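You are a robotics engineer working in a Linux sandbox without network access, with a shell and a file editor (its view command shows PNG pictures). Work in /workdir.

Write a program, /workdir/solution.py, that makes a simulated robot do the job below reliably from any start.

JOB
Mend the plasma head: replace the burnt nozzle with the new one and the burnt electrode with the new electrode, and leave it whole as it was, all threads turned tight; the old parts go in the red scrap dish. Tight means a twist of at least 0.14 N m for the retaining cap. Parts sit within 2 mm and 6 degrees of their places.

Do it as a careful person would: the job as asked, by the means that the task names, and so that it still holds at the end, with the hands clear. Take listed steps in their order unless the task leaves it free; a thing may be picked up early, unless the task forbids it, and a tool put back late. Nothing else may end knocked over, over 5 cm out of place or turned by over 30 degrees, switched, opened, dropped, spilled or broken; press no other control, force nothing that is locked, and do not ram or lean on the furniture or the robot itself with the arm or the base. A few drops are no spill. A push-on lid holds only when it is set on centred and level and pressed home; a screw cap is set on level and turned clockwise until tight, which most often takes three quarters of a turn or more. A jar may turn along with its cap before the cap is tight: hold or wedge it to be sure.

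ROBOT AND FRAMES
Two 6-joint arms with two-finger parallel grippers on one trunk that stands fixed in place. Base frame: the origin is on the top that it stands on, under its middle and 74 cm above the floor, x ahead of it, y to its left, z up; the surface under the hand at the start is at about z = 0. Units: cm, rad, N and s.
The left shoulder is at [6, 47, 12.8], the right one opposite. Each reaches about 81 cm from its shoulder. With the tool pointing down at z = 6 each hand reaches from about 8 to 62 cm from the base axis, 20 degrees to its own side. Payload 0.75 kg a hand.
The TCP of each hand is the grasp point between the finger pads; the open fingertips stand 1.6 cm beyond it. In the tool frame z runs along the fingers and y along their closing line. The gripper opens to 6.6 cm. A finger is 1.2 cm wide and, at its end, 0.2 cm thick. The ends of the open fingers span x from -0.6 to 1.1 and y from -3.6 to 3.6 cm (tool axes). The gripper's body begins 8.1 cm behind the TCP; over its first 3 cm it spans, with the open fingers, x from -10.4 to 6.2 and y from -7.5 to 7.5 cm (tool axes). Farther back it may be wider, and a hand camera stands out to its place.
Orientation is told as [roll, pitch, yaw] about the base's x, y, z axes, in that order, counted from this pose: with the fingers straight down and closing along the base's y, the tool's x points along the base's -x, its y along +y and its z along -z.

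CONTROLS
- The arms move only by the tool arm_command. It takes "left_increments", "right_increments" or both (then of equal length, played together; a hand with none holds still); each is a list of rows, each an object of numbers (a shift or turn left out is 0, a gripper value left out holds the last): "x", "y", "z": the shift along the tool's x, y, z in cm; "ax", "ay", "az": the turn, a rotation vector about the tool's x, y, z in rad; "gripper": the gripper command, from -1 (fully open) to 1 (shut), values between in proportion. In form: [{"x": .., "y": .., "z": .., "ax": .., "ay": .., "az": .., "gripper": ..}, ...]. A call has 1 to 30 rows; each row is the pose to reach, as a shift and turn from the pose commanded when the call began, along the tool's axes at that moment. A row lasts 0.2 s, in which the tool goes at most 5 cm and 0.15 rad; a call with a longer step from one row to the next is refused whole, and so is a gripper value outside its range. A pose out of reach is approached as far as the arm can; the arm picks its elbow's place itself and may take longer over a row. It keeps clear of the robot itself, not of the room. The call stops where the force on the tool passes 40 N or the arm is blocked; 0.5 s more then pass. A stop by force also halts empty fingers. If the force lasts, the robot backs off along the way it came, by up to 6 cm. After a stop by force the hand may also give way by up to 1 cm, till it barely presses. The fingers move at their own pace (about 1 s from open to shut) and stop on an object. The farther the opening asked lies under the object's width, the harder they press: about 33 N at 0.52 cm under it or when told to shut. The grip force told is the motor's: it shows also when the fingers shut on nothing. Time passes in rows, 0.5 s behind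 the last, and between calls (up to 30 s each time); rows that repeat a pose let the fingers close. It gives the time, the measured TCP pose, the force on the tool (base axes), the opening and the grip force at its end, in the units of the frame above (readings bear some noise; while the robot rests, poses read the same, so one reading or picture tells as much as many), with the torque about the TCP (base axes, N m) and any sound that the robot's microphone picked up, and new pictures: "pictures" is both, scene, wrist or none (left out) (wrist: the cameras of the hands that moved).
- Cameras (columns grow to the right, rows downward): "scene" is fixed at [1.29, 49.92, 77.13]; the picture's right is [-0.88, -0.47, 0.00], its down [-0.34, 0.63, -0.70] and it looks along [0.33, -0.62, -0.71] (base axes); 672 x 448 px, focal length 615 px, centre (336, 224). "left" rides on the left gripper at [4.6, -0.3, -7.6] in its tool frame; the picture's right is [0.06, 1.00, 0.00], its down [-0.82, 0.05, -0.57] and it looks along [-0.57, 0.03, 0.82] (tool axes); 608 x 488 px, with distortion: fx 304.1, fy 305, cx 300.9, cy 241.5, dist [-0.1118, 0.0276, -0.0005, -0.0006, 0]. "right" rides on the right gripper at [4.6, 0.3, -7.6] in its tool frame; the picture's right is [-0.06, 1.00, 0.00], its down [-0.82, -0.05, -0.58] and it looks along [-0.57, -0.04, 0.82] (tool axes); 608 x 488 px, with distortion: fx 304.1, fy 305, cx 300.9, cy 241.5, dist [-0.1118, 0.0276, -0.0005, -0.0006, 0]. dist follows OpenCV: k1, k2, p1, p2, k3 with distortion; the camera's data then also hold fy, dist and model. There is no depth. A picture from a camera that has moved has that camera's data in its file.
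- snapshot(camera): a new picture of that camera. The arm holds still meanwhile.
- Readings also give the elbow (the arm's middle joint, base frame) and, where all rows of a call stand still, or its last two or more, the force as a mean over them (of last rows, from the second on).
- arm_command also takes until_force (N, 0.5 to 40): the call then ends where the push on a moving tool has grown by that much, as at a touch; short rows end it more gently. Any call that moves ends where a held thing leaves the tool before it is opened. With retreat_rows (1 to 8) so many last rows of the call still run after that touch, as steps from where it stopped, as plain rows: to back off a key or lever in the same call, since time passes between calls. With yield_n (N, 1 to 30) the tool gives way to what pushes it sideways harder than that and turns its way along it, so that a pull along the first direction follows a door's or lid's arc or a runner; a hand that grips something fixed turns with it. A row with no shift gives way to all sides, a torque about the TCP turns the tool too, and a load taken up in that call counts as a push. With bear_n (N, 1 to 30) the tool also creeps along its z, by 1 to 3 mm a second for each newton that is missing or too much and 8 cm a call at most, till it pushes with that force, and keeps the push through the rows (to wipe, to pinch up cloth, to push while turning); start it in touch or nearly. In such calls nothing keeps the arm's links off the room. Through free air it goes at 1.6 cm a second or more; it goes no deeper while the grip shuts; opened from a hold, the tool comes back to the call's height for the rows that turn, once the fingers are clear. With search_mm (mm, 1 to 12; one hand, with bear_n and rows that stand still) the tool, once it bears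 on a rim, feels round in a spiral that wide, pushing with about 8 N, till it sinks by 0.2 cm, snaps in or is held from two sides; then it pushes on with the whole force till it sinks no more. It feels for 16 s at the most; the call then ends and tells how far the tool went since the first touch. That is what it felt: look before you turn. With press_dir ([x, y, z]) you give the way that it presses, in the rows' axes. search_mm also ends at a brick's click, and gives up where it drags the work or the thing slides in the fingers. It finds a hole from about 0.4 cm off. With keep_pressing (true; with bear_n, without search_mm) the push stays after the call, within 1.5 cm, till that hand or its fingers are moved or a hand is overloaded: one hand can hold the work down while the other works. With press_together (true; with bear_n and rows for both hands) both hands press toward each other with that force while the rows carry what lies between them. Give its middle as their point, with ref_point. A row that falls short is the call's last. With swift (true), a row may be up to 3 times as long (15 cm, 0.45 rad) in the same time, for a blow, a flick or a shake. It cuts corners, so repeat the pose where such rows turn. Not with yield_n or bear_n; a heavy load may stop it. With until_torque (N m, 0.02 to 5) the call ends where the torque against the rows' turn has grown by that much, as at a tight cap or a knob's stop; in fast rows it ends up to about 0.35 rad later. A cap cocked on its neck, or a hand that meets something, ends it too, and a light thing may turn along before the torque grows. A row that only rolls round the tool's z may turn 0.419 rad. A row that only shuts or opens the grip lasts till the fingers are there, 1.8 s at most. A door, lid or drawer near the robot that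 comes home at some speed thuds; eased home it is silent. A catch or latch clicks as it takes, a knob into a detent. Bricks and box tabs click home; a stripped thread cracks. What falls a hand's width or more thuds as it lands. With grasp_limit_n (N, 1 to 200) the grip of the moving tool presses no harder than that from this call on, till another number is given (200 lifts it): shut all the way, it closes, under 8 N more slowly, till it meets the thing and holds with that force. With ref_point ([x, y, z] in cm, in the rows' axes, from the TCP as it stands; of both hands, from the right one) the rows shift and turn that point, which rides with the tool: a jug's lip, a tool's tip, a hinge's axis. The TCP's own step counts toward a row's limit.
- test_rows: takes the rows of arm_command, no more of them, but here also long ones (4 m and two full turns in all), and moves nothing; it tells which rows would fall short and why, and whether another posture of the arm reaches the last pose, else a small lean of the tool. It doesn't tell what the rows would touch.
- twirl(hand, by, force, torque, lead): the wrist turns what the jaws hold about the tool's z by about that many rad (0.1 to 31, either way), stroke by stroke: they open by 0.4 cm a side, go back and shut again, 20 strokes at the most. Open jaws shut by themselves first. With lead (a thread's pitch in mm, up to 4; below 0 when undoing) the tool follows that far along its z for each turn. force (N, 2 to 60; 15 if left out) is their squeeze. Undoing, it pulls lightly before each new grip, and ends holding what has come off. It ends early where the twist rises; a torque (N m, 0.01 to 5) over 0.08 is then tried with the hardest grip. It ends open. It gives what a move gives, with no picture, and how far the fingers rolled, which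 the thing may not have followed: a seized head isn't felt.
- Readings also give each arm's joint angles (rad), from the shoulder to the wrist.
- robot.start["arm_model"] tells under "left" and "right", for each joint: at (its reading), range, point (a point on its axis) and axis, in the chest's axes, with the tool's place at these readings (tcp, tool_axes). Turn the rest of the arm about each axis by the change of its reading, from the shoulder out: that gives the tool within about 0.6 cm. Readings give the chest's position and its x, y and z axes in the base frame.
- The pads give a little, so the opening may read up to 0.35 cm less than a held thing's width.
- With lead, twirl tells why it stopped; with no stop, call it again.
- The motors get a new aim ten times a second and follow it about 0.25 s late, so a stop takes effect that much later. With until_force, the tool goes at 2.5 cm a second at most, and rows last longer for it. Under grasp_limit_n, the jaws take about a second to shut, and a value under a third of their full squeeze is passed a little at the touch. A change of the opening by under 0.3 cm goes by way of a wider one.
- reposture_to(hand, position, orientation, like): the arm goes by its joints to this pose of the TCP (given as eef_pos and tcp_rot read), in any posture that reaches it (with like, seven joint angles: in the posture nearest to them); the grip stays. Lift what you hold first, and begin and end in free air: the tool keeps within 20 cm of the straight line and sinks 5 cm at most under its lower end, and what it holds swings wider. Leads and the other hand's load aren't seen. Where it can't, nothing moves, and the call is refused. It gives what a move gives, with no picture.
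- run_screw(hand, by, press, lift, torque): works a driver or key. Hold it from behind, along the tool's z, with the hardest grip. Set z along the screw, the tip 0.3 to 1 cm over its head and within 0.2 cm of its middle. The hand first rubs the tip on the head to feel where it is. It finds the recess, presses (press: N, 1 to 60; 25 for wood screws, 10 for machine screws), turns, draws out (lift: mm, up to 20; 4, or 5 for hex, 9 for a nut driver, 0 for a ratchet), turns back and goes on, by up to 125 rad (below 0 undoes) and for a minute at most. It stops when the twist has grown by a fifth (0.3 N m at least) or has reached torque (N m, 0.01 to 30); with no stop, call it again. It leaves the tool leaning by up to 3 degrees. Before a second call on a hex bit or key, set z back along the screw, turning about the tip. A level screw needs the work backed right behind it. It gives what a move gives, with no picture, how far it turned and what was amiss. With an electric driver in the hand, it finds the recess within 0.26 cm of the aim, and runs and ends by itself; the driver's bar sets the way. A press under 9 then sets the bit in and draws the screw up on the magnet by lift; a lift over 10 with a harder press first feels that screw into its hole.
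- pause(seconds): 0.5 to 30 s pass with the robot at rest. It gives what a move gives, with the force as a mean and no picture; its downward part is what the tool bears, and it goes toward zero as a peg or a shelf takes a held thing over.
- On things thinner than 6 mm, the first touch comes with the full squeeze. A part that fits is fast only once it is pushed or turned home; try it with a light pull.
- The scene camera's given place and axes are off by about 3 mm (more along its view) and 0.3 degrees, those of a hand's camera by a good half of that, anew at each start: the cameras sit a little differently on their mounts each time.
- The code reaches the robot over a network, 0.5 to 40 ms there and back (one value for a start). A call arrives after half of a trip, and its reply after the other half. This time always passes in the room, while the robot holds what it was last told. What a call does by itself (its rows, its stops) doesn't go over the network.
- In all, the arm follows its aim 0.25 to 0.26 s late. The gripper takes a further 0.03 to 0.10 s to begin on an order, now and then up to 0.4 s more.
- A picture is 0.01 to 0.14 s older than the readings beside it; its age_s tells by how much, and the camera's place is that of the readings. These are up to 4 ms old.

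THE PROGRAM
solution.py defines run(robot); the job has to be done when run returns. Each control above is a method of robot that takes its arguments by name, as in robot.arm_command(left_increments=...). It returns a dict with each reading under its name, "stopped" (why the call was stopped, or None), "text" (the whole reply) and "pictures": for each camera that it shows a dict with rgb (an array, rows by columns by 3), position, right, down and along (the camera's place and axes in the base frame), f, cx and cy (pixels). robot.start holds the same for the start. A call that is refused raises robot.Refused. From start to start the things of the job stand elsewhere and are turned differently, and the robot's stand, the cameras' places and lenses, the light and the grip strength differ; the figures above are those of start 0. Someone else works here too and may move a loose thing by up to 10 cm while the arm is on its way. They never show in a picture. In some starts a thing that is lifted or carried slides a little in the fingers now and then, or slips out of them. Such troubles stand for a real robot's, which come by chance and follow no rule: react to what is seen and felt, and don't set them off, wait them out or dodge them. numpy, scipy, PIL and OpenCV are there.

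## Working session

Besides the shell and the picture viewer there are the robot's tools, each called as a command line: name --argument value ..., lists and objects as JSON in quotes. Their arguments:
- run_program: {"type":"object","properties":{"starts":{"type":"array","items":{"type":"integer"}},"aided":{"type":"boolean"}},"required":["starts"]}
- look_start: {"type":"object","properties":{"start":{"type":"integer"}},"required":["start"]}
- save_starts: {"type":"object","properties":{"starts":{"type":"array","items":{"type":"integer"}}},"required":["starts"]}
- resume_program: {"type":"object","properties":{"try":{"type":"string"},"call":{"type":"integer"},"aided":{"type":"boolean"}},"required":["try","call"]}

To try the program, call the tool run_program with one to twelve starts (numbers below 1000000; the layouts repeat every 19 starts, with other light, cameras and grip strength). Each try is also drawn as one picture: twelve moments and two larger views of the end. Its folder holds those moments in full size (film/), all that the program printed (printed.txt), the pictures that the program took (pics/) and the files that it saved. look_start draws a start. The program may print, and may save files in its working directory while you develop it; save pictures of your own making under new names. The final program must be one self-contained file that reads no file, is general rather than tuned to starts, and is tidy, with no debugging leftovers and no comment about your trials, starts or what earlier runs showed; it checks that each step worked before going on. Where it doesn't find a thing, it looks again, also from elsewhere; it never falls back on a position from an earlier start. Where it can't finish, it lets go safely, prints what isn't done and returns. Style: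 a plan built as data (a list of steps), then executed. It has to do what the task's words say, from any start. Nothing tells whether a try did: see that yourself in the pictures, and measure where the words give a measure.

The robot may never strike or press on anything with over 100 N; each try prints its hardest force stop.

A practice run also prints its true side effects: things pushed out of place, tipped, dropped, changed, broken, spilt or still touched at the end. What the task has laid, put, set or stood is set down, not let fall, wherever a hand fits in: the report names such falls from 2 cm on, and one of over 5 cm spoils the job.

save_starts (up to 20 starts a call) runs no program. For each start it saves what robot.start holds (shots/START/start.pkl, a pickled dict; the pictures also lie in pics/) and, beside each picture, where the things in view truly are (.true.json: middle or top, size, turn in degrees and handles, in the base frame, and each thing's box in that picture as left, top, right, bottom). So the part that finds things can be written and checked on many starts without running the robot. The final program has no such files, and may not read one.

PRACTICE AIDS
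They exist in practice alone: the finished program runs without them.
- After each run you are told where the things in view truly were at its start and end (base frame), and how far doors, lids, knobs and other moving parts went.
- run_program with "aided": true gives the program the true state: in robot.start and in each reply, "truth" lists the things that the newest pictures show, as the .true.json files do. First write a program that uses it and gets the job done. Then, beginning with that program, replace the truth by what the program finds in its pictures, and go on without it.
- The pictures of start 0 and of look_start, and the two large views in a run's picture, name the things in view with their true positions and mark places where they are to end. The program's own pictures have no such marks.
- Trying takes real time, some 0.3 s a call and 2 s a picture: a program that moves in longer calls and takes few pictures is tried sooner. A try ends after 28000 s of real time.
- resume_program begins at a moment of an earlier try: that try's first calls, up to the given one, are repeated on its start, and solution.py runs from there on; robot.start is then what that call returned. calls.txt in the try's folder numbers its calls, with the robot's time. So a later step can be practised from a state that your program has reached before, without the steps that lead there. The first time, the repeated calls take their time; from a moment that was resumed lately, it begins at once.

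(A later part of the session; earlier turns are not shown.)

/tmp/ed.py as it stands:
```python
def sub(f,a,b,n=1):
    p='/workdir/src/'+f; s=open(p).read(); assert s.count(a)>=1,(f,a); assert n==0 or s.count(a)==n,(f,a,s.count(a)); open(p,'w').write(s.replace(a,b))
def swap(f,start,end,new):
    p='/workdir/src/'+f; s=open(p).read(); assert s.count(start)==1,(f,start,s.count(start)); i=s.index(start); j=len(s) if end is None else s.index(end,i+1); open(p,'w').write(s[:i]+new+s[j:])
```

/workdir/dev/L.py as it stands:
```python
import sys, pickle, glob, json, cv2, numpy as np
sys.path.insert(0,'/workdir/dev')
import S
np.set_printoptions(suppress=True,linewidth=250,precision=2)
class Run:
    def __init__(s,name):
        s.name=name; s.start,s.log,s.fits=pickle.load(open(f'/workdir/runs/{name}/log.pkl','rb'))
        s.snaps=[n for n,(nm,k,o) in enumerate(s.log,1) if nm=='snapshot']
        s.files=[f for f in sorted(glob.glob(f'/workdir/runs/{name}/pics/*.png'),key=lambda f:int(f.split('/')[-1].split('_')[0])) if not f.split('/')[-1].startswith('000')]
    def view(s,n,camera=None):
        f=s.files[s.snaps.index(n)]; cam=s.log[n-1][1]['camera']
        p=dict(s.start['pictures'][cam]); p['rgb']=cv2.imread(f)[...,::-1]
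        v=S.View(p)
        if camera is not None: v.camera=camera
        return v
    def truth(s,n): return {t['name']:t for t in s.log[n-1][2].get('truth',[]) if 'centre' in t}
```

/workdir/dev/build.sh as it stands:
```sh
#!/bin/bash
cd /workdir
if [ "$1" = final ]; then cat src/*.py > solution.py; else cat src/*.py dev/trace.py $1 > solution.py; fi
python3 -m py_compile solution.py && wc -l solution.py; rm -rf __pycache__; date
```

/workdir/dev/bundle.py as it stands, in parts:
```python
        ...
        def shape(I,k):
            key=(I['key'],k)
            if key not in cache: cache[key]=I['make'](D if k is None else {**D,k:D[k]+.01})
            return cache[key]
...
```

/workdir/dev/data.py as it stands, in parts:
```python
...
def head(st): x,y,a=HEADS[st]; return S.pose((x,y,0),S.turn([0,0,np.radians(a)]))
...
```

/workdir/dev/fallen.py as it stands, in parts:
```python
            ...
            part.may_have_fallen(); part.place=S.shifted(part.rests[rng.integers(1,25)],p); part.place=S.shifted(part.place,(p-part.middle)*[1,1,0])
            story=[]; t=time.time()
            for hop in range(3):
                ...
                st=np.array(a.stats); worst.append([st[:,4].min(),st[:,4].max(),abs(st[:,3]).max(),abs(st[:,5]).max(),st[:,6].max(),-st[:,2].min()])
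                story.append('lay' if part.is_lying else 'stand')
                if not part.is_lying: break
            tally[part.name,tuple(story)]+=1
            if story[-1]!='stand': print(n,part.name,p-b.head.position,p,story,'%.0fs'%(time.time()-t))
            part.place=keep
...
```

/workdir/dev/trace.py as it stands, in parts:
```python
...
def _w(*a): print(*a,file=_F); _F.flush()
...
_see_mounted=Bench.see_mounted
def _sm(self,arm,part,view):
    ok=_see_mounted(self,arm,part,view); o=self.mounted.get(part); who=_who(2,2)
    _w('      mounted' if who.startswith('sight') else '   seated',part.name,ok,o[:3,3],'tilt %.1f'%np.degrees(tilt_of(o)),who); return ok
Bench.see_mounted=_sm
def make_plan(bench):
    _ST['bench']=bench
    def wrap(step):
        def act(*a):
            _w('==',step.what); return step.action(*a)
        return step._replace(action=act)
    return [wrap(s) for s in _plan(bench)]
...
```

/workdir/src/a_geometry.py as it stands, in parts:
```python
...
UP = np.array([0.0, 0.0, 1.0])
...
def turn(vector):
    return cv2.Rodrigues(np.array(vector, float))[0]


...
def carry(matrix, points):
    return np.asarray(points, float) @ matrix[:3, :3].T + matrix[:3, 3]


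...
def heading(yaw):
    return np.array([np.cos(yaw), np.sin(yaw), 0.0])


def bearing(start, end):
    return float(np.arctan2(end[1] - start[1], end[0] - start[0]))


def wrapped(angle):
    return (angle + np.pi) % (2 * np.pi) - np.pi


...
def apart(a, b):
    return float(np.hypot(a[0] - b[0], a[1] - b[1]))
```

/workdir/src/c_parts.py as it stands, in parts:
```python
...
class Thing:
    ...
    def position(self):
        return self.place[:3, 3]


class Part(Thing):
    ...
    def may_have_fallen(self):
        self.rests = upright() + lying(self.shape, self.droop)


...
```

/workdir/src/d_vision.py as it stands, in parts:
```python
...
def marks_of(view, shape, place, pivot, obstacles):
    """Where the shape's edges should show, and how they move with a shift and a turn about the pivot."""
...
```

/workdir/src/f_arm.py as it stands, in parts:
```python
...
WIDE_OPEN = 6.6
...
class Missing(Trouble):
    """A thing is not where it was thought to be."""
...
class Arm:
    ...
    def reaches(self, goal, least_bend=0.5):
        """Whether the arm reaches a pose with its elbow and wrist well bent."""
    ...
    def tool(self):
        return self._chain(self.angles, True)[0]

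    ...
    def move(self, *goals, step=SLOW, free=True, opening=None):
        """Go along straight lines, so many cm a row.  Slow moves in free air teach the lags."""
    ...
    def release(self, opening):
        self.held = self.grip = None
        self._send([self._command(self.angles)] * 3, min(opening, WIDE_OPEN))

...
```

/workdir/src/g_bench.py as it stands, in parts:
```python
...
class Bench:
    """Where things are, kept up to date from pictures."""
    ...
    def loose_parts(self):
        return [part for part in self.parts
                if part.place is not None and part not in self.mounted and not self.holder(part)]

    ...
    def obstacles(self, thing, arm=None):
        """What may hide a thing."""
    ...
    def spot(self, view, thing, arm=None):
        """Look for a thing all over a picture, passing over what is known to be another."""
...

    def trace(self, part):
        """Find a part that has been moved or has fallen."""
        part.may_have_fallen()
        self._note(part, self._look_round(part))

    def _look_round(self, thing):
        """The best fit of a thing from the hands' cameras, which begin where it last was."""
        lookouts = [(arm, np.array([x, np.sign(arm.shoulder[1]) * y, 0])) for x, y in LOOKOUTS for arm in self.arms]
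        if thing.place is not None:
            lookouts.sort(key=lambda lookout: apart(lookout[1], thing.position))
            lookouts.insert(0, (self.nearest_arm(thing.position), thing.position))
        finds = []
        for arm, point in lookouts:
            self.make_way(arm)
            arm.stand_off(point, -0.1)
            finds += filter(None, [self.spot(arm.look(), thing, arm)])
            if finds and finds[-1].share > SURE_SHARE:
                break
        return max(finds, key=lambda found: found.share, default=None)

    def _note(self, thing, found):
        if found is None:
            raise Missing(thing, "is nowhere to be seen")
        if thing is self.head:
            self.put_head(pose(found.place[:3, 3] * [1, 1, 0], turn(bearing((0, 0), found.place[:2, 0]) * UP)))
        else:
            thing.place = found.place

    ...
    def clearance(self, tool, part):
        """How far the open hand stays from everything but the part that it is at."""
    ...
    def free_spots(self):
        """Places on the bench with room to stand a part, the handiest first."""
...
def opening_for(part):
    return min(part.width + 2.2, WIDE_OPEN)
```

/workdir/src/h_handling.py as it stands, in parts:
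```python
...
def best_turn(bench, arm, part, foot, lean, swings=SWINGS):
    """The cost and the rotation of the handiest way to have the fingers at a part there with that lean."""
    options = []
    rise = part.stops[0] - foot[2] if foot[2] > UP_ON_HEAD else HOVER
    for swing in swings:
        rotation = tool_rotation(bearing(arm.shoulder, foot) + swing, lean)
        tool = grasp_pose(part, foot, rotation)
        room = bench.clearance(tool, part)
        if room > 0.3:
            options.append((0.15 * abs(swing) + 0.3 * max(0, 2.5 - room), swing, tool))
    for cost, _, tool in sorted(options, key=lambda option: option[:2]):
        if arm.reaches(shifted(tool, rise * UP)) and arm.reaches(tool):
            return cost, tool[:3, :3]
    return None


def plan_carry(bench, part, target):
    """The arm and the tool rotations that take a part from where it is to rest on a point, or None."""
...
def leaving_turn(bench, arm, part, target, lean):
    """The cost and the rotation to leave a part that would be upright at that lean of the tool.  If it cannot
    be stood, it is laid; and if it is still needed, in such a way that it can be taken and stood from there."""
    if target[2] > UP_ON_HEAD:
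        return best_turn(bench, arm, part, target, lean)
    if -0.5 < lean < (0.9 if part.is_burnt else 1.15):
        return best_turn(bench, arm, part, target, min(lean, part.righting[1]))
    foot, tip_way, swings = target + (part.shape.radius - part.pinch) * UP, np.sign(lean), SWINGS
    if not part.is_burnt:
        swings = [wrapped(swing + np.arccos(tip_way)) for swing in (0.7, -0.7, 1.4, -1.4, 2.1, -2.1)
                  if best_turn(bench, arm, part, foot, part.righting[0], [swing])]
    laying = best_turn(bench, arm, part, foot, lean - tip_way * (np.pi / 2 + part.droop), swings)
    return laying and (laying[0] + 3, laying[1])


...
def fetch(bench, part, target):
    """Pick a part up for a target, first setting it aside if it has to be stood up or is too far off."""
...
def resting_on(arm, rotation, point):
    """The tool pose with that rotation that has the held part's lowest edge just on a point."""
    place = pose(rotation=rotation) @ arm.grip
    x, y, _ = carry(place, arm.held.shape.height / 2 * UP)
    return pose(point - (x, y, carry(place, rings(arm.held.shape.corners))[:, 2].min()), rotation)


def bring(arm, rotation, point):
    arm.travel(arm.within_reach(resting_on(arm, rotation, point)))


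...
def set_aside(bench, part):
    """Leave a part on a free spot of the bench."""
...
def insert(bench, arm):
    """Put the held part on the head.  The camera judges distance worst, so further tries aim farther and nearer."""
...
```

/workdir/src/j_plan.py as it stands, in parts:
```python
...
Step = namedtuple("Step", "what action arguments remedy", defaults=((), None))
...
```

```bash
cd /workdir && python3 - <<'EOF'
import sys; sys.path.insert(0,'/tmp')
from ed import *
sub('h_handling.py','if best_turn(bench, arm, part, foot, part.righting[0], [swing])]','if all(best_turn(bench, arm, part, foot, part.righting[0] - 0.1, [swing + off]) for off in (-0.2, 0.2))]')
s=open('dev/fallen.py').read()
s=s.replace("story.append('lay' if","dbg.append((a.side,spot[:2],round(c,2),S.wrapped(S.bearing((0,0),part.place[:2,2])-S.bearing(a.shoulder,spot)))); story.append('lay' if").replace("story=[];","story=[]; dbg=[];").replace("story,'%.0fs'","story,dbg,'%.0fs'")
open('dev/fallen.py','w').write(s)
EOF
(python3 dev/fallen.py 19 2 4 6 > /tmp/a.txt 2>&1 & python3 dev/fallen.py 1 9 13 > /tmp/b.txt 2>&1; wait); cat /tmp/a.txt /tmp/b.txt
```

```text
19 new electrode [10.82  1.95  0.  ] [41.42 -0.85  0.  ] ['NOPLAN'] [] 0s
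2 new nozzle [ 7.45 -7.35  0.  ] [33.35 -2.75  0.  ] ['NOPLAN'] [] 0s
('new electrode', ('NOPLAN',)) 1
('new electrode', ('lay', 'lay', 'stand')) 1
('new electrode', ('lay', 'stand')) 5
('new electrode', ('stand',)) 2
('new nozzle', ('NOPLAN',)) 1
('new nozzle', ('lay', 'stand')) 6
('new nozzle', ('stand',)) 1
('retaining cap', ('lay', 'stand')) 7
('retaining cap', ('stand',)) 2
j5 min/max, j4, j6, step 0.40130017312992744 2.144217044766004 [ 1.24  2.54  0.33 -0.26] 0.2701986155835797
9 new electrode [15.37 -1.91  0.  ] [39.57 -3.61  0.  ] ['lay', 'lay', 'lay'] [('right', array([ 27., -15.]), np.float64(3.69), -0.7126214725014659), ('right', array([ 27., -15.]), np.float64(3.48), -0.7086149638170283), ('right', array([ 27., -15.]), np.float64(3.48), -0.70692150934295)] 22s
9 new electrode [-12.33  -1.96   0.  ] [11.87 -3.66  0.  ] ['NOPLAN'] [] 0s
9 new electrode [-10.55  -7.07   0.  ] [13.65 -8.77  0.  ] ['lay', 'lay', 'lay'] [('right', array([ 27., -15.]), np.float64(3.92), -0.7001386483062584), ('right', array([ 27., -15.]), np.float64(3.48), -0.7000001025965208), ('right', array([ 27., -15.]), np.float64(3.48), -0.699999984720109)] 20s
13 new electrode [-10.86  -5.97   0.  ] [28.14  1.43  0.  ] ['FAIL a.move(S.shifted(a.tool,3*S.UP)); S.bring(a,pl.leaving,spot+'] [] 9s
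('new electrode', ('FAIL a.move(S.shifted(a.tool,3*S.UP)); S.bring(a,pl.leaving,spot+',)) 1
('new electrode', ('NOPLAN',)) 1
('new electrode', ('lay', 'lay', 'lay')) 2
('new electrode', ('lay', 'stand')) 3
('new electrode', ('stand',)) 1
('new nozzle', ('lay', 'stand')) 4
('new nozzle', ('stand',)) 3
('retaining cap', ('lay', 'stand')) 5
('retaining cap', ('stand',)) 4
j5 min/max, j4, j6, step 0.4118944566683028 2.090394034270373 [ 1.29  2.28  0.32 -0.27] 0.284288055315541
```

```bash
cd /workdir && python3 - <<'EOF'
import sys; sys.path.insert(0,'/tmp')
from ed import *
sub('h_handling.py','x, y, _ = carry(place, arm.held.shape.height / 2 * UP)','x, y, _ = carry(place, arm.held.pinch * UP)')
sub('h_handling.py','if all(best_turn(bench, arm, part, foot, part.righting[0] - 0.1, [swing + off]) for off in (-0.2, 0.2))]','if best_turn(bench, arm, part, foot, part.righting[0] - 0.1, [swing])]')
s=open('dev/trace.py').read()
s=s.replace("def _sm(self,arm,part,view):\n    ok=_see_mounted(self,arm,part,view)","def _sm(self,arm,part,view,**k):\n    ok=_see_mounted(self,arm,part,view,**k)")
s=s.replace("def make_plan(bench):","""_spot=Bench.spot
def _sp(self,view,thing,arm=None):
    t=_time.process_time(); r=_spot(self,view,thing,arm); tr=_ST['truth'].get(thing.name)
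    if len(thing.rests)==25 or r is None:
        _w('      spot',thing.name,*(('%.2f/%d'%(r.share,r.count),'middle',carry(r.place,getattr(thing.shape,'height',0)/2*UP),'axis',r.place[:3,2]) if r else ('none',)),'TRUE',tr and (tr['centre'],tr['tilt'],tr.get('yaw')),'%.1fs'%(_time.process_time()-t))
    if r: _ST.setdefault('fits',[]).append((_ST['n'],'spot',marks_of(view,thing.shape,r.place,r.place[:3,3],self.obstacles(thing,arm)).pixels.astype(np.float32),r.place,view.camera))
    return r
Bench.spot=_sp
def make_plan(bench):""")
open('dev/trace.py','w').write(s)
EOF
cat > dev/x_drop.py <<'EOF'

# ---- experiment: drop the new parts and recover them
def _drop(bench, part, state):
    rng=np.random.default_rng(int(abs(bench.head.position[0])*1000)+len(part.name)+state['k'])
    if not state.get('done'):
        spots=bench.free_spots(); spots=[s for s in spots[:40] if plan_carry(bench,part,s)]; spot=spots[rng.integers(len(spots))]
        plan=fetch(bench,part,lambda:spot); arm=plan.arm
        bring(arm,plan.leaving,spot+5*UP)
        for _ in range(30):
            R=turn(0.7*heading(rng.uniform(0,6.28)))@plan.leaving; g=resting_on(arm,R,spot+5*UP)
            if arm.reaches(g) and bench.clearance(g,part)>1: break
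        arm.move(g); part.place=arm.tool@arm.grip; arm.release(opening_for(part)); state['done']=1
        raise Missing(part,'DROPPED')
    plan=fetch(bench,part,lambda:bench.head.position+part.seat*UP)
    _w('   FETCHED',part.name); set_aside(bench,part)
def _plan(bench):
    return [Step('survey',survey)]+[Step('drop '+p.name,_drop,(p,{'k':k})) for k in range(2) for p in (bench.new_electrode,bench.new_nozzle)]+[Step('clear',clear_hands)]
EOF
dev/build.sh dev/x_drop.py
```

```text
1807 solution.py
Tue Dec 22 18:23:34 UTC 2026
```

run_program --starts '[0,2,9,13]' --aided true

```text
start 0: the program ran to its end; ended at 545 s after 294 calls; force stops 0; side effects: none; picture: runs/015_start0/film.png
truly, at the start (base frame, cm): plasma head middle [30.6, -2.8, 5.6], turned -59.0 degrees; new electrode middle [34.3, -27.9, 2.8], turned -148.0 degrees; new nozzle middle [20.1, -20.7, 2.0], turned 42.0 degrees; retaining cap middle [30.6, -2.8, 12.3], turned -59.0 degrees; burnt nozzle middle [30.6, -2.8, 13.9], turned -59.0 degrees; red scrap dish top [30.1, 19.6, 0.4], turned -83.0 degrees; head leaflet middle [51.6, 8.1, 13.3], turned -92.0 degrees; red scrap dish middle [30.1, 19.6, 1.4], turned -83.0 degrees; green spares tray middle [36.2, -28.0, 1.2], turned -94.0 degrees; die spring middle [12.0, 3.0, 1.1], turned -85.0 degrees; die spring middle [10.0, -31.0, 1.1], turned -99.0 degrees; insulating bush middle [22.0, 39.0, 1.3], turned -94.0 degrees
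truly, at the end (base frame, cm): plasma head middle [30.6, -2.8, 5.6], turned -59.0 degrees; new electrode middle [18.5, 4.0, 2.3], turned 19.0 degrees; new nozzle middle [41.1, 20.0, 1.3], turned 173.0 degrees; retaining cap middle [30.6, -2.8, 12.3], turned -59.0 degrees; burnt nozzle middle [30.6, -2.8, 13.9], turned -59.0 degrees; red scrap dish top [30.0, 19.7, 0.4], turned -83.0 degrees; green spares tray middle [36.2, -28.0, 1.2], turned -94.0 degrees; red scrap dish middle [30.0, 19.7, 1.4], turned -83.0 degrees; die spring middle [10.0, -31.0, 1.1], turned -99.0 degrees
Trying to drop new electrode: the new electrode DROPPED.
Trying to drop new nozzle: the new nozzle DROPPED.
Trying to drop new electrode: the new electrode DROPPED.
Trying to drop new nozzle: the new nozzle DROPPED.
Trying to drop new nozzle: there is no way to set the new nozzle aside.
Trying to drop new nozzle: there is no way to set the new nozzle aside.
Trying to drop new nozzle: there is no way to set the new nozzle aside.
Trying to drop new nozzle: there is no way to set the new nozzle aside.
Trying to drop new nozzle: there is no way to set the new nozzle aside.
Trying to drop new nozzle: there is no way to set the new nozzle aside.
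Not done: drop new nozzle; clear.

start 2: the program ran to its end; ended at 572 s after 300 calls; force stops 0; side effects: none; picture: runs/015_start2/film.png
truly, at the start (base frame, cm): plasma head middle [25.9, 4.6, 5.6], turned -94.0 degrees; new electrode middle [10.7, -10.7, 2.3], turned 169.0 degrees; new nozzle middle [31.3, -21.0, 2.5], turned -85.0 degrees; retaining cap middle [25.9, 4.6, 12.3], turned -94.0 degrees; burnt nozzle middle [25.9, 4.6, 13.9], turned -94.0 degrees; red scrap dish top [25.6, 29.4, 0.4], turned -80.0 degrees; green spares tray middle [33.2, -15.3, 1.2], turned -95.0 degrees; head leaflet middle [56.5, 16.8, 13.3], turned -96.0 degrees; red scrap dish middle [25.6, 29.4, 1.4], turned -80.0 degrees; die spring middle [12.0, 13.0, 1.1], turned -85.0 degrees; die spring middle [10.0, -21.0, 1.1], turned -99.0 degrees
truly, at the end (base frame, cm): plasma head middle [25.9, 4.6, 5.6], turned -94.0 degrees; new electrode middle [15.0, -5.9, 2.3], turned -146.0 degrees; new nozzle middle [22.3, -10.2, 2.0], turned -100.0 degrees; retaining cap middle [25.9, 4.6, 12.3], turned -94.0 degrees; burnt nozzle middle [25.9, 4.6, 13.9], turned -94.0 degrees; red scrap dish middle [25.6, 29.4, 1.4], turned -80.0 degrees; green spares tray middle [33.2, -15.3, 1.2], turned -95.0 degrees; head leaflet middle [56.5, 16.8, 13.3], turned -96.0 degrees; die spring middle [10.0, -21.0, 1.1], turned -99.0 degrees
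Trying to drop new electrode: the new electrode DROPPED.
Trying to drop new nozzle: the new nozzle DROPPED.
Trying to drop new electrode: the new electrode DROPPED.
Trying to drop new nozzle: the new nozzle DROPPED.
The head is mended.

start 9: the program ran to its end; ended at 593 s after 318 calls; force stops 0; side effects: none; picture: runs/015_start9/film.png
truly, at the start (base frame, cm): plasma head middle [24.2, -1.7, 5.6], turned -73.0 degrees; new electrode middle [27.0, -28.4, 2.8], turned -28.0 degrees; new nozzle middle [37.6, -23.3, 2.5], turned -71.0 degrees; retaining cap middle [24.2, -1.7, 12.3], turned -73.0 degrees; burnt nozzle middle [24.2, -1.7, 13.9], turned -73.0 degrees; red scrap dish top [33.8, 21.3, 0.4], turned -116.0 degrees; red scrap dish middle [33.8, 21.3, 1.4], turned -116.0 degrees; head leaflet middle [59.0, -2.6, 13.3], turned -93.0 degrees; green spares tray middle [34.1, -27.8, 1.2], turned -115.0 degrees; die spring middle [12.0, 3.0, 1.1], turned -85.0 degrees; die spring middle [10.0, -31.0, 1.1], turned -99.0 degrees
truly, at the end (base frame, cm): plasma head middle [24.2, -1.7, 5.6], turned -73.0 degrees; new electrode middle [24.0, -16.5, 2.3], turned -61.0 degrees; new nozzle middle [7.0, 0.5, 1.3], turned -148.0 degrees; retaining cap middle [24.2, -1.7, 12.3], turned -73.0 degrees; burnt nozzle middle [24.2, -1.7, 13.9], turned -73.0 degrees; red scrap dish top [33.8, 21.3, 0.4], turned -116.0 degrees; green spares tray middle [34.1, -27.8, 1.2], turned -115.0 degrees; red scrap dish middle [33.8, 21.3, 1.4], turned -116.0 degrees; die spring middle [10.0, -31.0, 1.1], turned -99.0 degrees
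Trying to drop new electrode: the new electrode DROPPED.
Trying to drop new nozzle: the new nozzle DROPPED.
Trying to drop new electrode: the new electrode DROPPED.
Trying to drop new nozzle: the new nozzle DROPPED.
Trying to drop new nozzle: there is no way to set the new nozzle aside.
Trying to drop new nozzle: there is no way to set the new nozzle aside.
Trying to drop new nozzle: there is no way to set the new nozzle aside.
Trying to drop new nozzle: there is no way to set the new nozzle aside.
Trying to drop new nozzle: there is no way to set the new nozzle aside.
Trying to drop new nozzle: there is no way to set the new nozzle aside.
Not done: drop new nozzle; clear.

start 13: the program ran to its end; ended at 226 s after 129 calls; force stops 0; side effects: none; picture: runs/015_start13/film.png
truly, at the start (base frame, cm): plasma head middle [39.0, 7.4, 5.6], turned -41.0 degrees; new electrode middle [34.5, -20.4, 2.8], turned -148.0 degrees; new nozzle middle [16.7, -8.2, 2.0], turned 0.0 degrees; retaining cap middle [39.0, 7.4, 12.3], turned -41.0 degrees; burnt nozzle middle [39.0, 7.4, 13.9], turned -41.0 degrees; red scrap dish top [26.8, 26.3, 0.4], turned -84.0 degrees; red scrap dish middle [26.8, 26.3, 1.4], turned -84.0 degrees; green spares tray middle [28.7, -17.8, 1.2], turned -86.0 degrees; die spring middle [12.0, 13.0, 1.1], turned -85.0 degrees; head leaflet middle [60.0, 10.2, 13.3], turned -91.0 degrees; insulating bush middle [22.0, 49.0, 1.3], turned -94.0 degrees
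truly, at the end (base frame, cm): plasma head middle [39.0, 7.4, 5.6], turned -41.0 degrees; new electrode middle [28.5, 2.3, 0.7], turned 84.0 degrees; new nozzle middle [23.6, 0.2, 1.3], turned -169.0 degrees; retaining cap middle [39.0, 7.4, 12.3], turned -41.0 degrees; burnt nozzle middle [39.0, 7.4, 13.9], turned -41.0 degrees; red scrap dish top [26.8, 26.3, 0.4], turned -84.0 degrees; insulating bush middle [22.0, 49.0, 1.3], turned -94.0 degrees; red scrap dish middle [26.8, 26.3, 1.4], turned -84.0 degrees; green spares tray middle [28.7, -17.8, 1.2], turned -86.0 degrees; die spring middle [10.0, -21.0, 1.1], turned -99.0 degrees; die spring middle [12.0, 13.0, 1.1], turned -85.0 degrees
Trying to drop new electrode: the new electrode DROPPED.
Trying to drop new nozzle: the new nozzle DROPPED.
Trying to drop new nozzle: there is no way to set the new nozzle aside.
Trying to drop new nozzle: there is no way to set the new nozzle aside.
Trying to drop new nozzle: there is no way to set the new nozzle aside.
Trying to drop new nozzle: there is no way to set the new nozzle aside.
Trying to drop new nozzle: there is no way to set the new nozzle aside.
Trying to drop new nozzle: there is no way to set the new nozzle aside.
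Not done: drop new nozzle; drop new electrode; drop new nozzle; clear.
```

```bash
cd /workdir && for s in 0 2 9 13; do echo "--- $s"; grep -E "spot |>>|FETCHED|==" runs/015_start$s/trace.txt | grep -v "no way" | cut -c1-170 | sed 's/ \+/ /g; s/new //; s/middle//' ; done | head -130
```

```text
--- 0
== survey
== drop electrode
>> Trying to drop electrode: the new electrode DROPPED.
 spot electrode 1.00/135  [ 22.91 -15.51 0.37] axis [-0.94 -0.33 -0. ] TRUE ([23.4, -15.8, 0.7], 90, 109.0) 0.8s
== drop electrode
 spot electrode 0.93/174  [ 23.1 -15.56 0.43] axis [-0.95 -0.32 0. ] TRUE ([23.4, -15.8, 0.7], 90, 109.0) 1.5s
 spot electrode 0.96/143  [ 13.32 -12.48 0.24] axis [-0.94 -0.33 -0. ] TRUE ([14.0, -12.8, 0.6], 90, 109.0) 0.5s
 spot electrode 1.00/180  [ 13.49 -12.91 0.23] axis [-0.95 -0.31 -0. ] TRUE ([14.0, -12.8, 0.6], 90, 109.0) 1.1s
 spot electrode 0.94/149  [22.85 9.29 2.18] axis [-0. -0. 1.] TRUE ([23.2, 9.1, 2.3], 0, 23.0) 1.3s
 spot electrode 0.95/150  [22.87 9.24 2.31] axis [0. 0. 1.] TRUE ([23.2, 9.1, 2.3], 0, 23.0) 1.6s
 FETCHED electrode
 spot electrode 0.98/144  [17.71 5.18 1.98] axis [ 0. -0.02 1. ] TRUE ([18.2, 4.9, 2.3], 0, 47.0) 1.2s
== drop nozzle
>> Trying to drop nozzle: the new nozzle DROPPED.
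 spot nozzle 0.84/146  [ 22.17 -38.15 1. ] axis [ 0.68 -0.72 -0.13] TRUE ([22.6, -38.7, 1.3], 97, 46.0) 0.8s
== drop nozzle
 spot nozzle 1.00/132  [ 22.71 -38.43 1.13] axis [ 0.67 -0.73 -0.13] TRUE ([22.6, -38.7, 1.3], 97, 46.0) 0.9s
 spot nozzle 0.84/142  [ 20.77 -11.44 1.84] axis [-0. -0.01 1. ] TRUE ([21.3, -11.8, 2.0], 0, 67.0) 1.1s
 spot nozzle 0.76/129  [ 21.01 -11.49 1.84] axis [ 0.01 -0.01 1. ] TRUE ([21.3, -11.8, 2.0], 0, 67.0) 1.7s
 FETCHED nozzle
 spot nozzle 0.79/133  [15.91 -6.97 1.79] axis [-0. -0.01 1. ] TRUE ([16.5, -7.3, 2.0], 0, 15.0) 1.2s
== drop electrode
 spot electrode 0.95/150  [17.13 3.9 2.36] axis [-0. -0.01 1. ] TRUE ([18.2, 4.9, 2.3], 0, 47.0) 1.5s
>> Trying to drop electrode: the new electrode DROPPED.
 spot electrode 1.00/137  [15.87 12.86 0.12] axis [-0.67 -0.74 -0. ] TRUE ([17.3, 13.9, 0.7], 90, -42.0) 0.7s
== drop electrode
 spot electrode 0.93/132  [18.93 5.94 0.45] axis [-0.81 -0.58 0. ] TRUE ([19.9, 7.1, 0.7], 90, 124.0) 1.0s
 spot electrode 0.87/161  [19.49 7.27 0.57] axis [-0.82 -0.57 -0. ] TRUE ([19.9, 7.1, 0.7], 90, 124.0) 1.2s
 spot electrode 0.96/143  [23.76 8.32 0.26] axis [-0.97 -0.24 -0. ] TRUE ([24.1, 8.0, 0.6], 90, 103.0) 0.8s
 spot electrode 0.97/174  [23.84 8.01 0.27] axis [-0.97 -0.23 0. ] TRUE ([24.1, 8.0, 0.6], 90, 103.0) 1.3s
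 spot electrode 1.00/147  [ 20.26 -12.57 2.09] axis [-0. -0.02 1. ] TRUE ([20.8, -12.9, 2.3], 0, 70.0) 1.0s
 spot electrode 0.88/130  [ 20.43 -12.71 2.27] axis [ 0. -0. 1.] TRUE ([20.8, -12.9, 2.3], 0, 70.0) 1.6s
 FETCHED electrode
 spot electrode 1.00/147  [17.98 4.34 2. ] axis [-0. -0.02 1. ] TRUE ([18.5, 4.0, 2.3], 0, 19.0) 1.4s
== drop nozzle
 spot nozzle 0.65/108  [15.42 -8.21 2.09] axis [-0. 0.01 1. ] TRUE ([16.5, -7.3, 2.0], 0, 15.0) 1.9s
>> Trying to drop nozzle: the new nozzle DROPPED.
 spot nozzle 0.99/133  [40.59 19.46 0.93] axis [ 0.23 -0.97 -0.13] TRUE ([41.1, 20.0, 1.3], 96, 173.0) 1.0s
== drop nozzle
== drop nozzle
== drop nozzle
== drop nozzle
== drop nozzle
== drop nozzle
>> Not done: drop nozzle; clear.
--- 2
== survey
 spot scrap dish none TRUE None 0.9s
== drop electrode
>> Trying to drop electrode: the new electrode DROPPED.
 spot electrode 0.86/118  [18.46 16.97 0.33] axis [ 0.52 -0.85 -0. ] TRUE ([18.1, 17.2, 0.7], 90, -147.0) 0.6s
== drop electrode
 spot electrode 0.90/163  [18.1 17.01 0.64] axis [ 0.53 -0.85 -0.01] TRUE ([18.1, 17.2, 0.7], 90, -147.0) 1.1s
 spot electrode 1.00/135  [25.61 16.75 0.39] axis [ 0.91 0.41 -0. ] TRUE ([25.4, 16.8, 0.6], 90, -66.0) 0.6s
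 spot electrode 0.97/184  [25.33 16.87 0.32] axis [ 0.91 0.41 -0. ] TRUE ([25.4, 16.8, 0.6], 90, -66.0) 1.2s
 spot electrode 0.93/137  [22.17 -7.82 1.99] axis [-0. 0.01 1. ] TRUE ([22.1, -7.6, 2.3], 0, 177.0) 1.2s
 spot electrode 0.89/142  [22.12 -7.73 2.24] axis [ 0. -0. 1.] TRUE ([22.1, -7.6, 2.3], 0, 177.0) 1.6s
 FETCHED electrode
 spot electrode 0.97/143  [19.13 -9.54 1.96] axis [-0. 0.01 1. ] TRUE ([19.1, -9.2, 2.3], 0, -166.0) 1.4s
== drop nozzle
>> Trying to drop nozzle: the new nozzle DROPPED.
 spot nozzle 0.79/158  [ 14.63 -10.93 0.98] axis [ 0.97 0.21 -0.13] TRUE ([15.2, -11.1, 1.3], 97, -10.0) 0.8s
== drop nozzle
 spot nozzle 1.00/131  [ 14.92 -10.68 1.13] axis [ 0.97 0.2 -0.13] TRUE ([15.2, -11.1, 1.3], 97, -10.0) 1.2s
 spot nozzle 0.83/136  [13.43 18.35 1.81] axis [-0. -0.01 1. ] TRUE ([13.7, 18.0, 2.0], 0, -101.0) 1.0s
 spot nozzle 0.70/117  [13.74 17.79 2.02] axis [-0. 0.01 1. ] TRUE ([13.7, 18.0, 2.0], 0, -101.0) 1.6s
 FETCHED nozzle
 spot nozzle 0.78/132  [17.15 16.99 1.82] axis [-0.01 0.01 1. ] TRUE ([17.0, 17.1, 2.0], 0, -115.0) 1.1s
== drop electrode
 spot electrode 0.90/132  [18.78 -9.06 2.3 ] axis [0. 0. 1.] TRUE ([19.1, -9.2, 2.3], 0, -166.0) 1.8s
>> Trying to drop electrode: the new electrode DROPPED.
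 spot electrode 0.86/127  [ 9.6 -16.83 0.2 ] axis [-1. -0.05 -0. ] TRUE ([10.3, -17.0, 0.7], 90, -87.0) 0.5s
== drop electrode
 spot electrode 1.00/166  [ 9.74 -17.27 0.06] axis [ 1. 0.05 -0. ] TRUE ([10.3, -17.0, 0.7], 90, -87.0) 1.1s
 spot electrode 0.98/176  [ 9.99 -16.61 0.45] axis [ 1. 0.05 -0. ] TRUE ([10.3, -17.0, 0.7], 90, -87.0) 1.2s
 spot electrode 0.88/130  [22.02 -7.09 1.98] axis [-0. -0.02 1. ] TRUE ([22.5, -7.4, 2.3], 0, -139.0) 1.2s
 spot electrode 0.84/124  [22.44 -7.52 2.24] axis [-0. 0. 1.] TRUE ([22.5, -7.4, 2.3], 0, -139.0) 1.7s
 FETCHED electrode
 spot electrode 0.93/137  [15.05 -6.13 1.95] axis [-0. 0.02 1. ] TRUE ([15.0, -5.9, 2.3], 0, -146.0) 0.1s
== drop nozzle
 spot nozzle 0.82/152  [16.92 16.92 1.93] axis [-0. 0. 1.] TRUE ([17.0, 17.1, 2.0], 0, -115.0) 1.7s
>> Trying to drop nozzle: the new nozzle DROPPED.
 spot nozzle 0.77/129  [ 14.67 -15.96 1.79] axis [-0. -0.01 1. ] TRUE ([15.3, -16.2, 2.0], 0, -98.0) 1.2s
== drop nozzle
 spot nozzle 0.73/119  [ 14.87 -15.98 1.94] axis [-0.01 0. 1. ] TRUE ([15.3, -16.2, 2.0], 0, -98.0) 2.0s
 FETCHED nozzle
 spot nozzle 0.86/145  [21.83 -9.98 1.77] axis [-0.01 -0.01 1. ] TRUE ([22.3, -10.2, 2.0], 0, -100.0) 1.2s
== clear
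>> The head is mended.
--- 9
== survey
== drop electrode
>> Trying to drop electrode: the new electrode DROPPED.
 spot electrode 0.95/142  [ 14.54 -10.31 0.23] axis [-0.37 -0.93 -0. ] TRUE ([14.3, -10.2, 0.7], 90, -22.0) 0.5s
== drop electrode
 spot electrode 0.94/171  [ 14.44 -10.41 0.58] axis [-0.37 -0.93 0. ] TRUE ([14.3, -10.2, 0.7], 90, -22.0) 1.3s
 spot electrode 0.95/142  [ 24.99 -16.61 0.17] axis [-1. 0.02 -0. ] TRUE ([24.7, -16.5, 0.7], 90, -91.0) 0.7s
 spot electrode 0.95/181  [ 24.94 -16.63 0.63] axis [-1. 0.01 0. ] TRUE ([24.7, -16.5, 0.7], 90, -91.0) 1.2s
 spot electrode 0.90/133  [ 18. -13.07 1.98] axis [-0. -0.02 1. ] TRUE ([17.7, -12.9, 2.3], 0, 154.0) 0.1s
 spot electrode 0.88/130  [ 17.88 -13.21 2.3 ] axis [-0. 0.01 1. ] TRUE ([17.7, -12.9, 2.3], 0, 154.0) 1.5s
 FETCHED electrode
 spot electrode 0.91/134  [ 24.25 -16.97 1.95] axis [-0.01 -0.01 1. ] TRUE ([24.0, -16.9, 2.3], 0, -137.0) 1.1s
== drop nozzle
>> Trying to drop nozzle: the new nozzle DROPPED.
 spot nozzle 0.93/157  [10.19 -4.63 1. ] axis [-0.54 0.83 -0.13] TRUE ([12.5, -3.4, 1.3], 97, 177.0) 0.9s
== drop nozzle
 spot nozzle 0.98/131  [12.05 -3.67 1.48] axis [-0.53 0.84 -0.13] TRUE ([12.5, -3.4, 1.3], 97, 177.0) 1.1s
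 spot nozzle 1.00/131  [12.07 -3.61 1.47] axis [-0.53 0.84 -0.13] TRUE ([12.5, -3.4, 1.3], 97, 177.0) 1.2s
 spot nozzle 0.99/134  [21.67 13. 0.88] axis [-0.99 0.09 -0.13] TRUE ([22.3, 13.2, 1.3], 97, -125.0) 0.7s
 spot nozzle 0.98/129  [21.86 13.42 0.63] axis [-0.99 0.06 -0.13] TRUE ([22.3, 13.2, 1.3], 97, -125.0) 1.0s
 spot nozzle 0.82/135  [ 12.85 -13.74 1.85] axis [-0. 0.01 1. ] TRUE ([13.1, -13.5, 2.0], 0, 128.0) 1.2s
 spot nozzle 0.78/129  [ 13.3 -13.69 1.86] axis [-0. -0.01 1. ] TRUE ([13.1, -13.5, 2.0], 0, 128.0) 1.9s
 FETCHED nozzle
 spot nozzle 0.80/134  [ 13.95 -13.88 1.79] axis [-0. -0.01 1. ] TRUE ([13.7, -13.7, 2.0], 0, 123.0) 1.1s
== drop electrode
 spot electrode 0.97/149  [ 24.12 -17.05 2.35] axis [0. 0.01 1. ] TRUE ([24.0, -16.9, 2.3], 0, -137.0) 1.5s
>> Trying to drop electrode: the new electrode DROPPED.
 spot electrode 0.99/137  [15.06 14.57 0.1 ] axis [-0.84 -0.55 -0. ] TRUE ([15.9, 14.9, 0.7], 90, -57.0) 0.5s
== drop electrode
 spot electrode 0.89/147  [15.31 14.57 0.49] axis [-0.83 -0.56 -0. ] TRUE ([15.9, 14.9, 0.7], 90, -57.0) 1.3s
 spot electrode 1.00/137  [23.13 13.33 0.18] axis [ 0.91 -0.41 -0. ] TRUE ([23.7, 13.6, 0.6], 90, 67.0) 0.5s
 spot electrode 0.98/177  [23.25 13.08 0.52] axis [ 0.91 -0.41 -0. ] TRUE ([23.7, 13.6, 0.6], 90, 67.0) 1.2s
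 spot electrode 0.84/123  [14.59 9.53 2.06] axis [0. 0. 1.] TRUE ([15.3, 9.6, 2.3], 0, -58.0) 1.1s
 spot electrode 0.95/149  [15.54 9.45 2.33] axis [0. 0. 1.] TRUE ([15.3, 9.6, 2.3], 0, -58.0) 1.7s
 FETCHED electrode
 spot electrode 0.96/141  [ 24.2 -16.59 1.96] axis [-0.01 -0.01 1. ] TRUE ([24.0, -16.5, 2.3], 0, -61.0) 1.5s
== drop nozzle
 spot nozzle 0.78/131  [ 13.93 -13.92 1.94] axis [-0. -0.01 1. ] TRUE ([13.7, -13.7, 2.0], 0, 123.0) 1.6s
>> Trying to drop nozzle: the new nozzle DROPPED.
```

```bash
cd /workdir && grep -E "spot |>>|FETCHED|==" runs/015_start13/trace.txt | grep -v "no way" | cut -c1-170 | sed 's/ \+/ /g; s/new //; s/middle//' | head -14; grep -h "settle<close_in\|shut<" runs/015_start2/trace.txt | sed -n 1,22p | cut -c1-150
```

```text
== survey
== drop electrode
>> Trying to drop electrode: the new electrode DROPPED.
 spot electrode 0.79/110  [29.38 13.7 0.48] axis [ 0.04 -1. -0. ] TRUE ([29.4, 12.9, 0.7], 90, -175.0) 0.7s
== drop electrode
 spot electrode 0.91/163  [29.46 13.21 0.6 ] axis [ 0.08 -1. -0.01] TRUE ([29.4, 12.9, 0.7], 90, -175.0) 0.6s
 spot electrode 0.99/135  [20.87 10.32 0.15] axis [-0.33 -0.95 -0. ] TRUE ([20.3, 10.0, 0.6], 90, 161.0) 0.5s
 spot electrode 0.97/184  [20.84 10.37 0.94] axis [-0.32 -0.95 0. ] TRUE ([20.3, 10.0, 0.6], 90, 161.0) 1.1s
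 spot electrode 0.94/147  [41.9 -6.24 2.02] axis [-0. 0. 1.] TRUE ([41.6, -6.3, 2.3], 0, -33.0) 1.3s
 spot electrode 0.97/150  [41.71 -6.73 2.3 ] axis [0.01 0.01 1. ] TRUE ([41.6, -6.3, 2.3], 0, -33.0) 1.6s
 FETCHED electrode
 spot electrode 0.90/133  [26.06 2.13 2.02] axis [-0. -0.02 1. ] TRUE ([25.9, 2.5, 2.3], 0, 10.0) 1.0s
== drop nozzle
>> Trying to drop nozzle: the new nozzle DROPPED.
 16 t33 l n4 move<settle<close_in<pick_up [ 10.72 -11.03   7.2 ] F [0.5, -24.1, 1.4] Tz 0.0 w 3.51
 18 t34 l n3 move<settle<close_in<pick_up [ 10.73 -10.76   4.33] F [-0.8, 20.9, -2.7] Tz -0.08 w 3.51
 19 t35 l n1 move<settle<close_in<pick_up [ 10.76 -10.92   4.98] F [0.2, 4.3, -5.8] Tz 0.0 w 3.51
 21 t36 l n1 move<settle<close_in<pick_up [ 10.77 -11.05   4.59] F [0.4, -5.8, 4.1] Tz 0.02 w 3.51
 22 t37 l n1 move<settle<close_in<pick_up [ 10.74 -10.96   4.31] F [0.3, -5.6, -4.5] Tz -0.04 w 3.51
 23 t38 l n5 shut<shut_on<grasp<pick_up [ 10.78 -10.97   4.61] F [0.1, -3.8, -1.0] Tz -0.02 w 1.23
 37 t72 l n4 move<settle<close_in<pick_up [18.48 16.4   4.58] F [1.5, -2.5, 4.8] Tz 0.04 w 3.51
 39 t73 l n3 move<settle<close_in<pick_up [18.39 16.42  2.51] F [1.5, -3.0, 5.0] Tz 0.11 w 3.51
 41 t74 l n1 move<settle<close_in<pick_up [18.37 16.38  2.01] F [1.0, -2.4, 4.8] Tz 0.05 w 3.51
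 42 t75 l n1 move<settle<close_in<pick_up [18.44 16.46  1.99] F [2.4, -4.4, 1.1] Tz -0.03 w 3.51
 43 t75 l n1 move<settle<close_in<pick_up [18.34 16.59  1.97] F [0.2, -2.5, -5.4] Tz -0.03 w 3.51
 44 t76 l n1 move<settle<close_in<pick_up [18.4  16.46  1.97] F [0.4, -3.1, 0.1] Tz -0.02 w 3.51
 45 t78 l n5 shut<shut_on<grasp<pick_up [18.36 16.46  1.97] F [-1.4, -0.4, 0.7] Tz 0.01 w 1.24
 63 t119 l n4 move<settle<close_in<pick_up [27.01 17.59  3.65] F [2.8, -1.5, 3.8] Tz -0.12 w 3.5
 65 t120 l n2 move<settle<close_in<pick_up [26.96 17.56  1.71] F [3.6, -0.9, 3.7] Tz -0.11 w 3.5
 67 t121 l n1 move<settle<close_in<pick_up [26.88 17.63  1.29] F [-6.8, 7.0, 8.1] Tz 0.06 w 3.5
 68 t122 l n5 shut<shut_on<grasp<pick_up [26.92 17.64  1.29] F [-0.1, 1.2, -0.8] Tz -0.01 w 1.24
 85 t157 l n4 move<settle<close_in<pick_up [22.15 -7.95  7.03] F [6.5, -20.2, 1.5] Tz -0.04 w 3.52
 87 t158 l n3 move<settle<close_in<pick_up [22.06 -7.87  4.59] F [0.3, -2.7, 4.3] Tz -0.02 w 3.52
 89 t159 l n1 move<settle<close_in<pick_up [22.09 -7.84  4.  ] F [1.3, -9.0, 0.0] Tz 0.04 w 3.52
 90 t160 l n1 move<settle<close_in<pick_up [22.07 -7.89  4.08] F [0.4, 0.1, -5.0] Tz 0.03 w 3.52
 91 t161 l n5 shut<shut_on<grasp<pick_up [22.11 -7.98  4.24] F [2.2, -5.9, 0.9] Tz -0.03 w 1.22
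```

View /workdir/runs/015_start13/film.png

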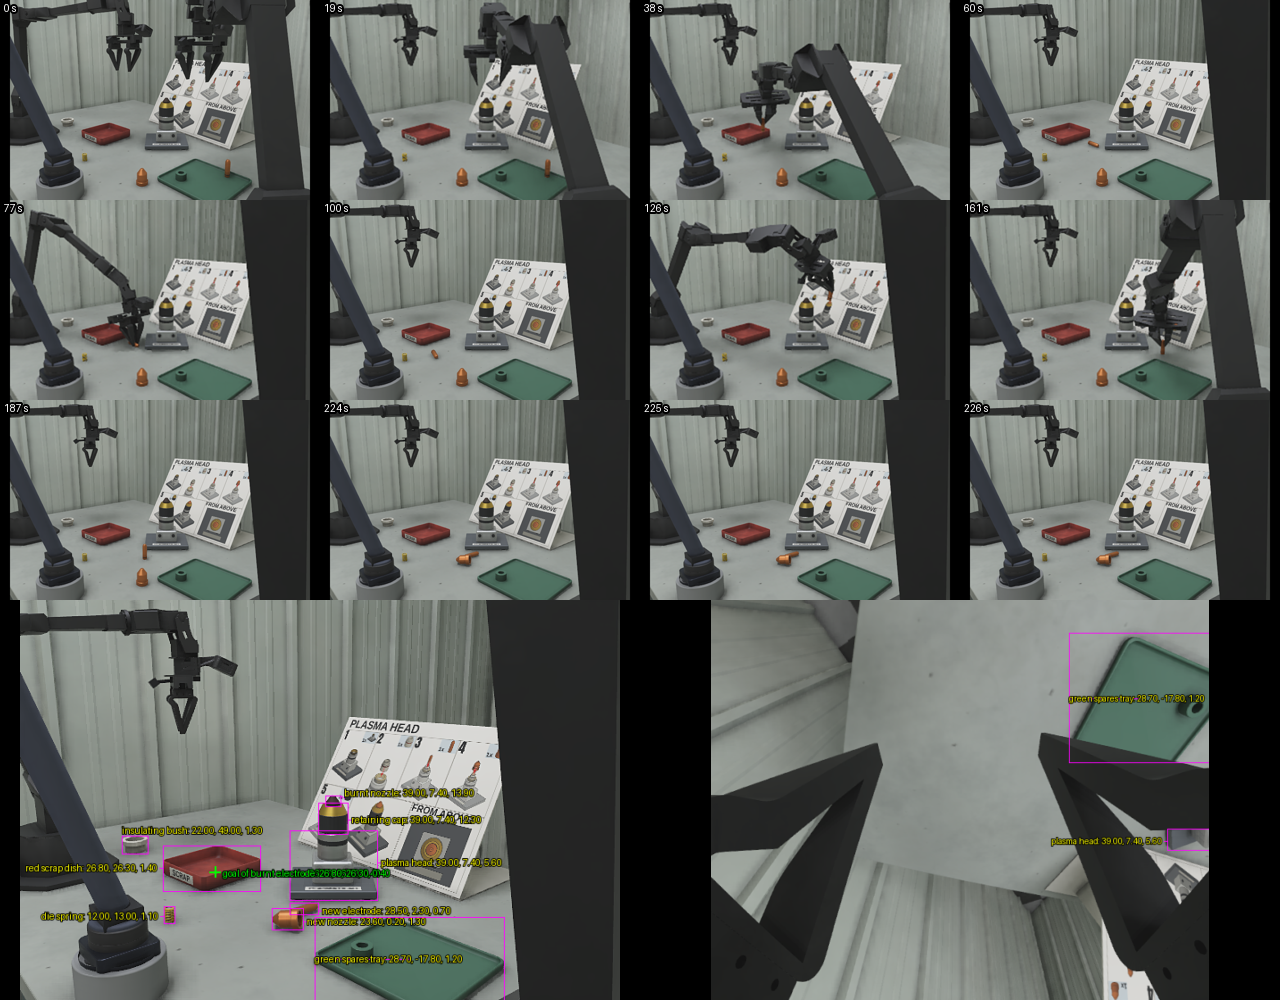

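```bash
cd /workdir && python3 - <<'EOF'
import sys; sys.path.insert(0,'/tmp')
from ed import *
sub('g_bench.py','return min(part.width + 2.2, WIDE_OPEN)','return min(part.width + (1.3 if part.is_lying else 2.2), WIDE_OPEN)')
sub('h_handling.py','''        if room > 0.3:
            options.append((0.15 * abs(swing) + 0.3 * max(0, 2.5 - room), swing, tool))''','''        if room > 0:
            options.append((0.15 * abs(swing) + 0.3 * max(0, 2.5 - room) + 2 * max(0, 0.5 - room), swing, tool))''')
swap('g_bench.py','    def trace(','    def _look_round','''    def trace(self, part):
        """Find a part that has been moved or has fallen, and then those that it may have knocked over."""
        last = part.position
        part.may_have_fallen()
        self._note(part, self._look_round(part))
        for other in self.loose_parts():
            near = min(apart(other.position, last), apart(other.position, part.position)) < 7
            if other is not part and near:
                other.may_have_fallen()
                self._note(other, self._look_round(other))

''')
EOF
dev/build.sh
```

```text
1796 solution.py
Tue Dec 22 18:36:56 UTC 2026
```

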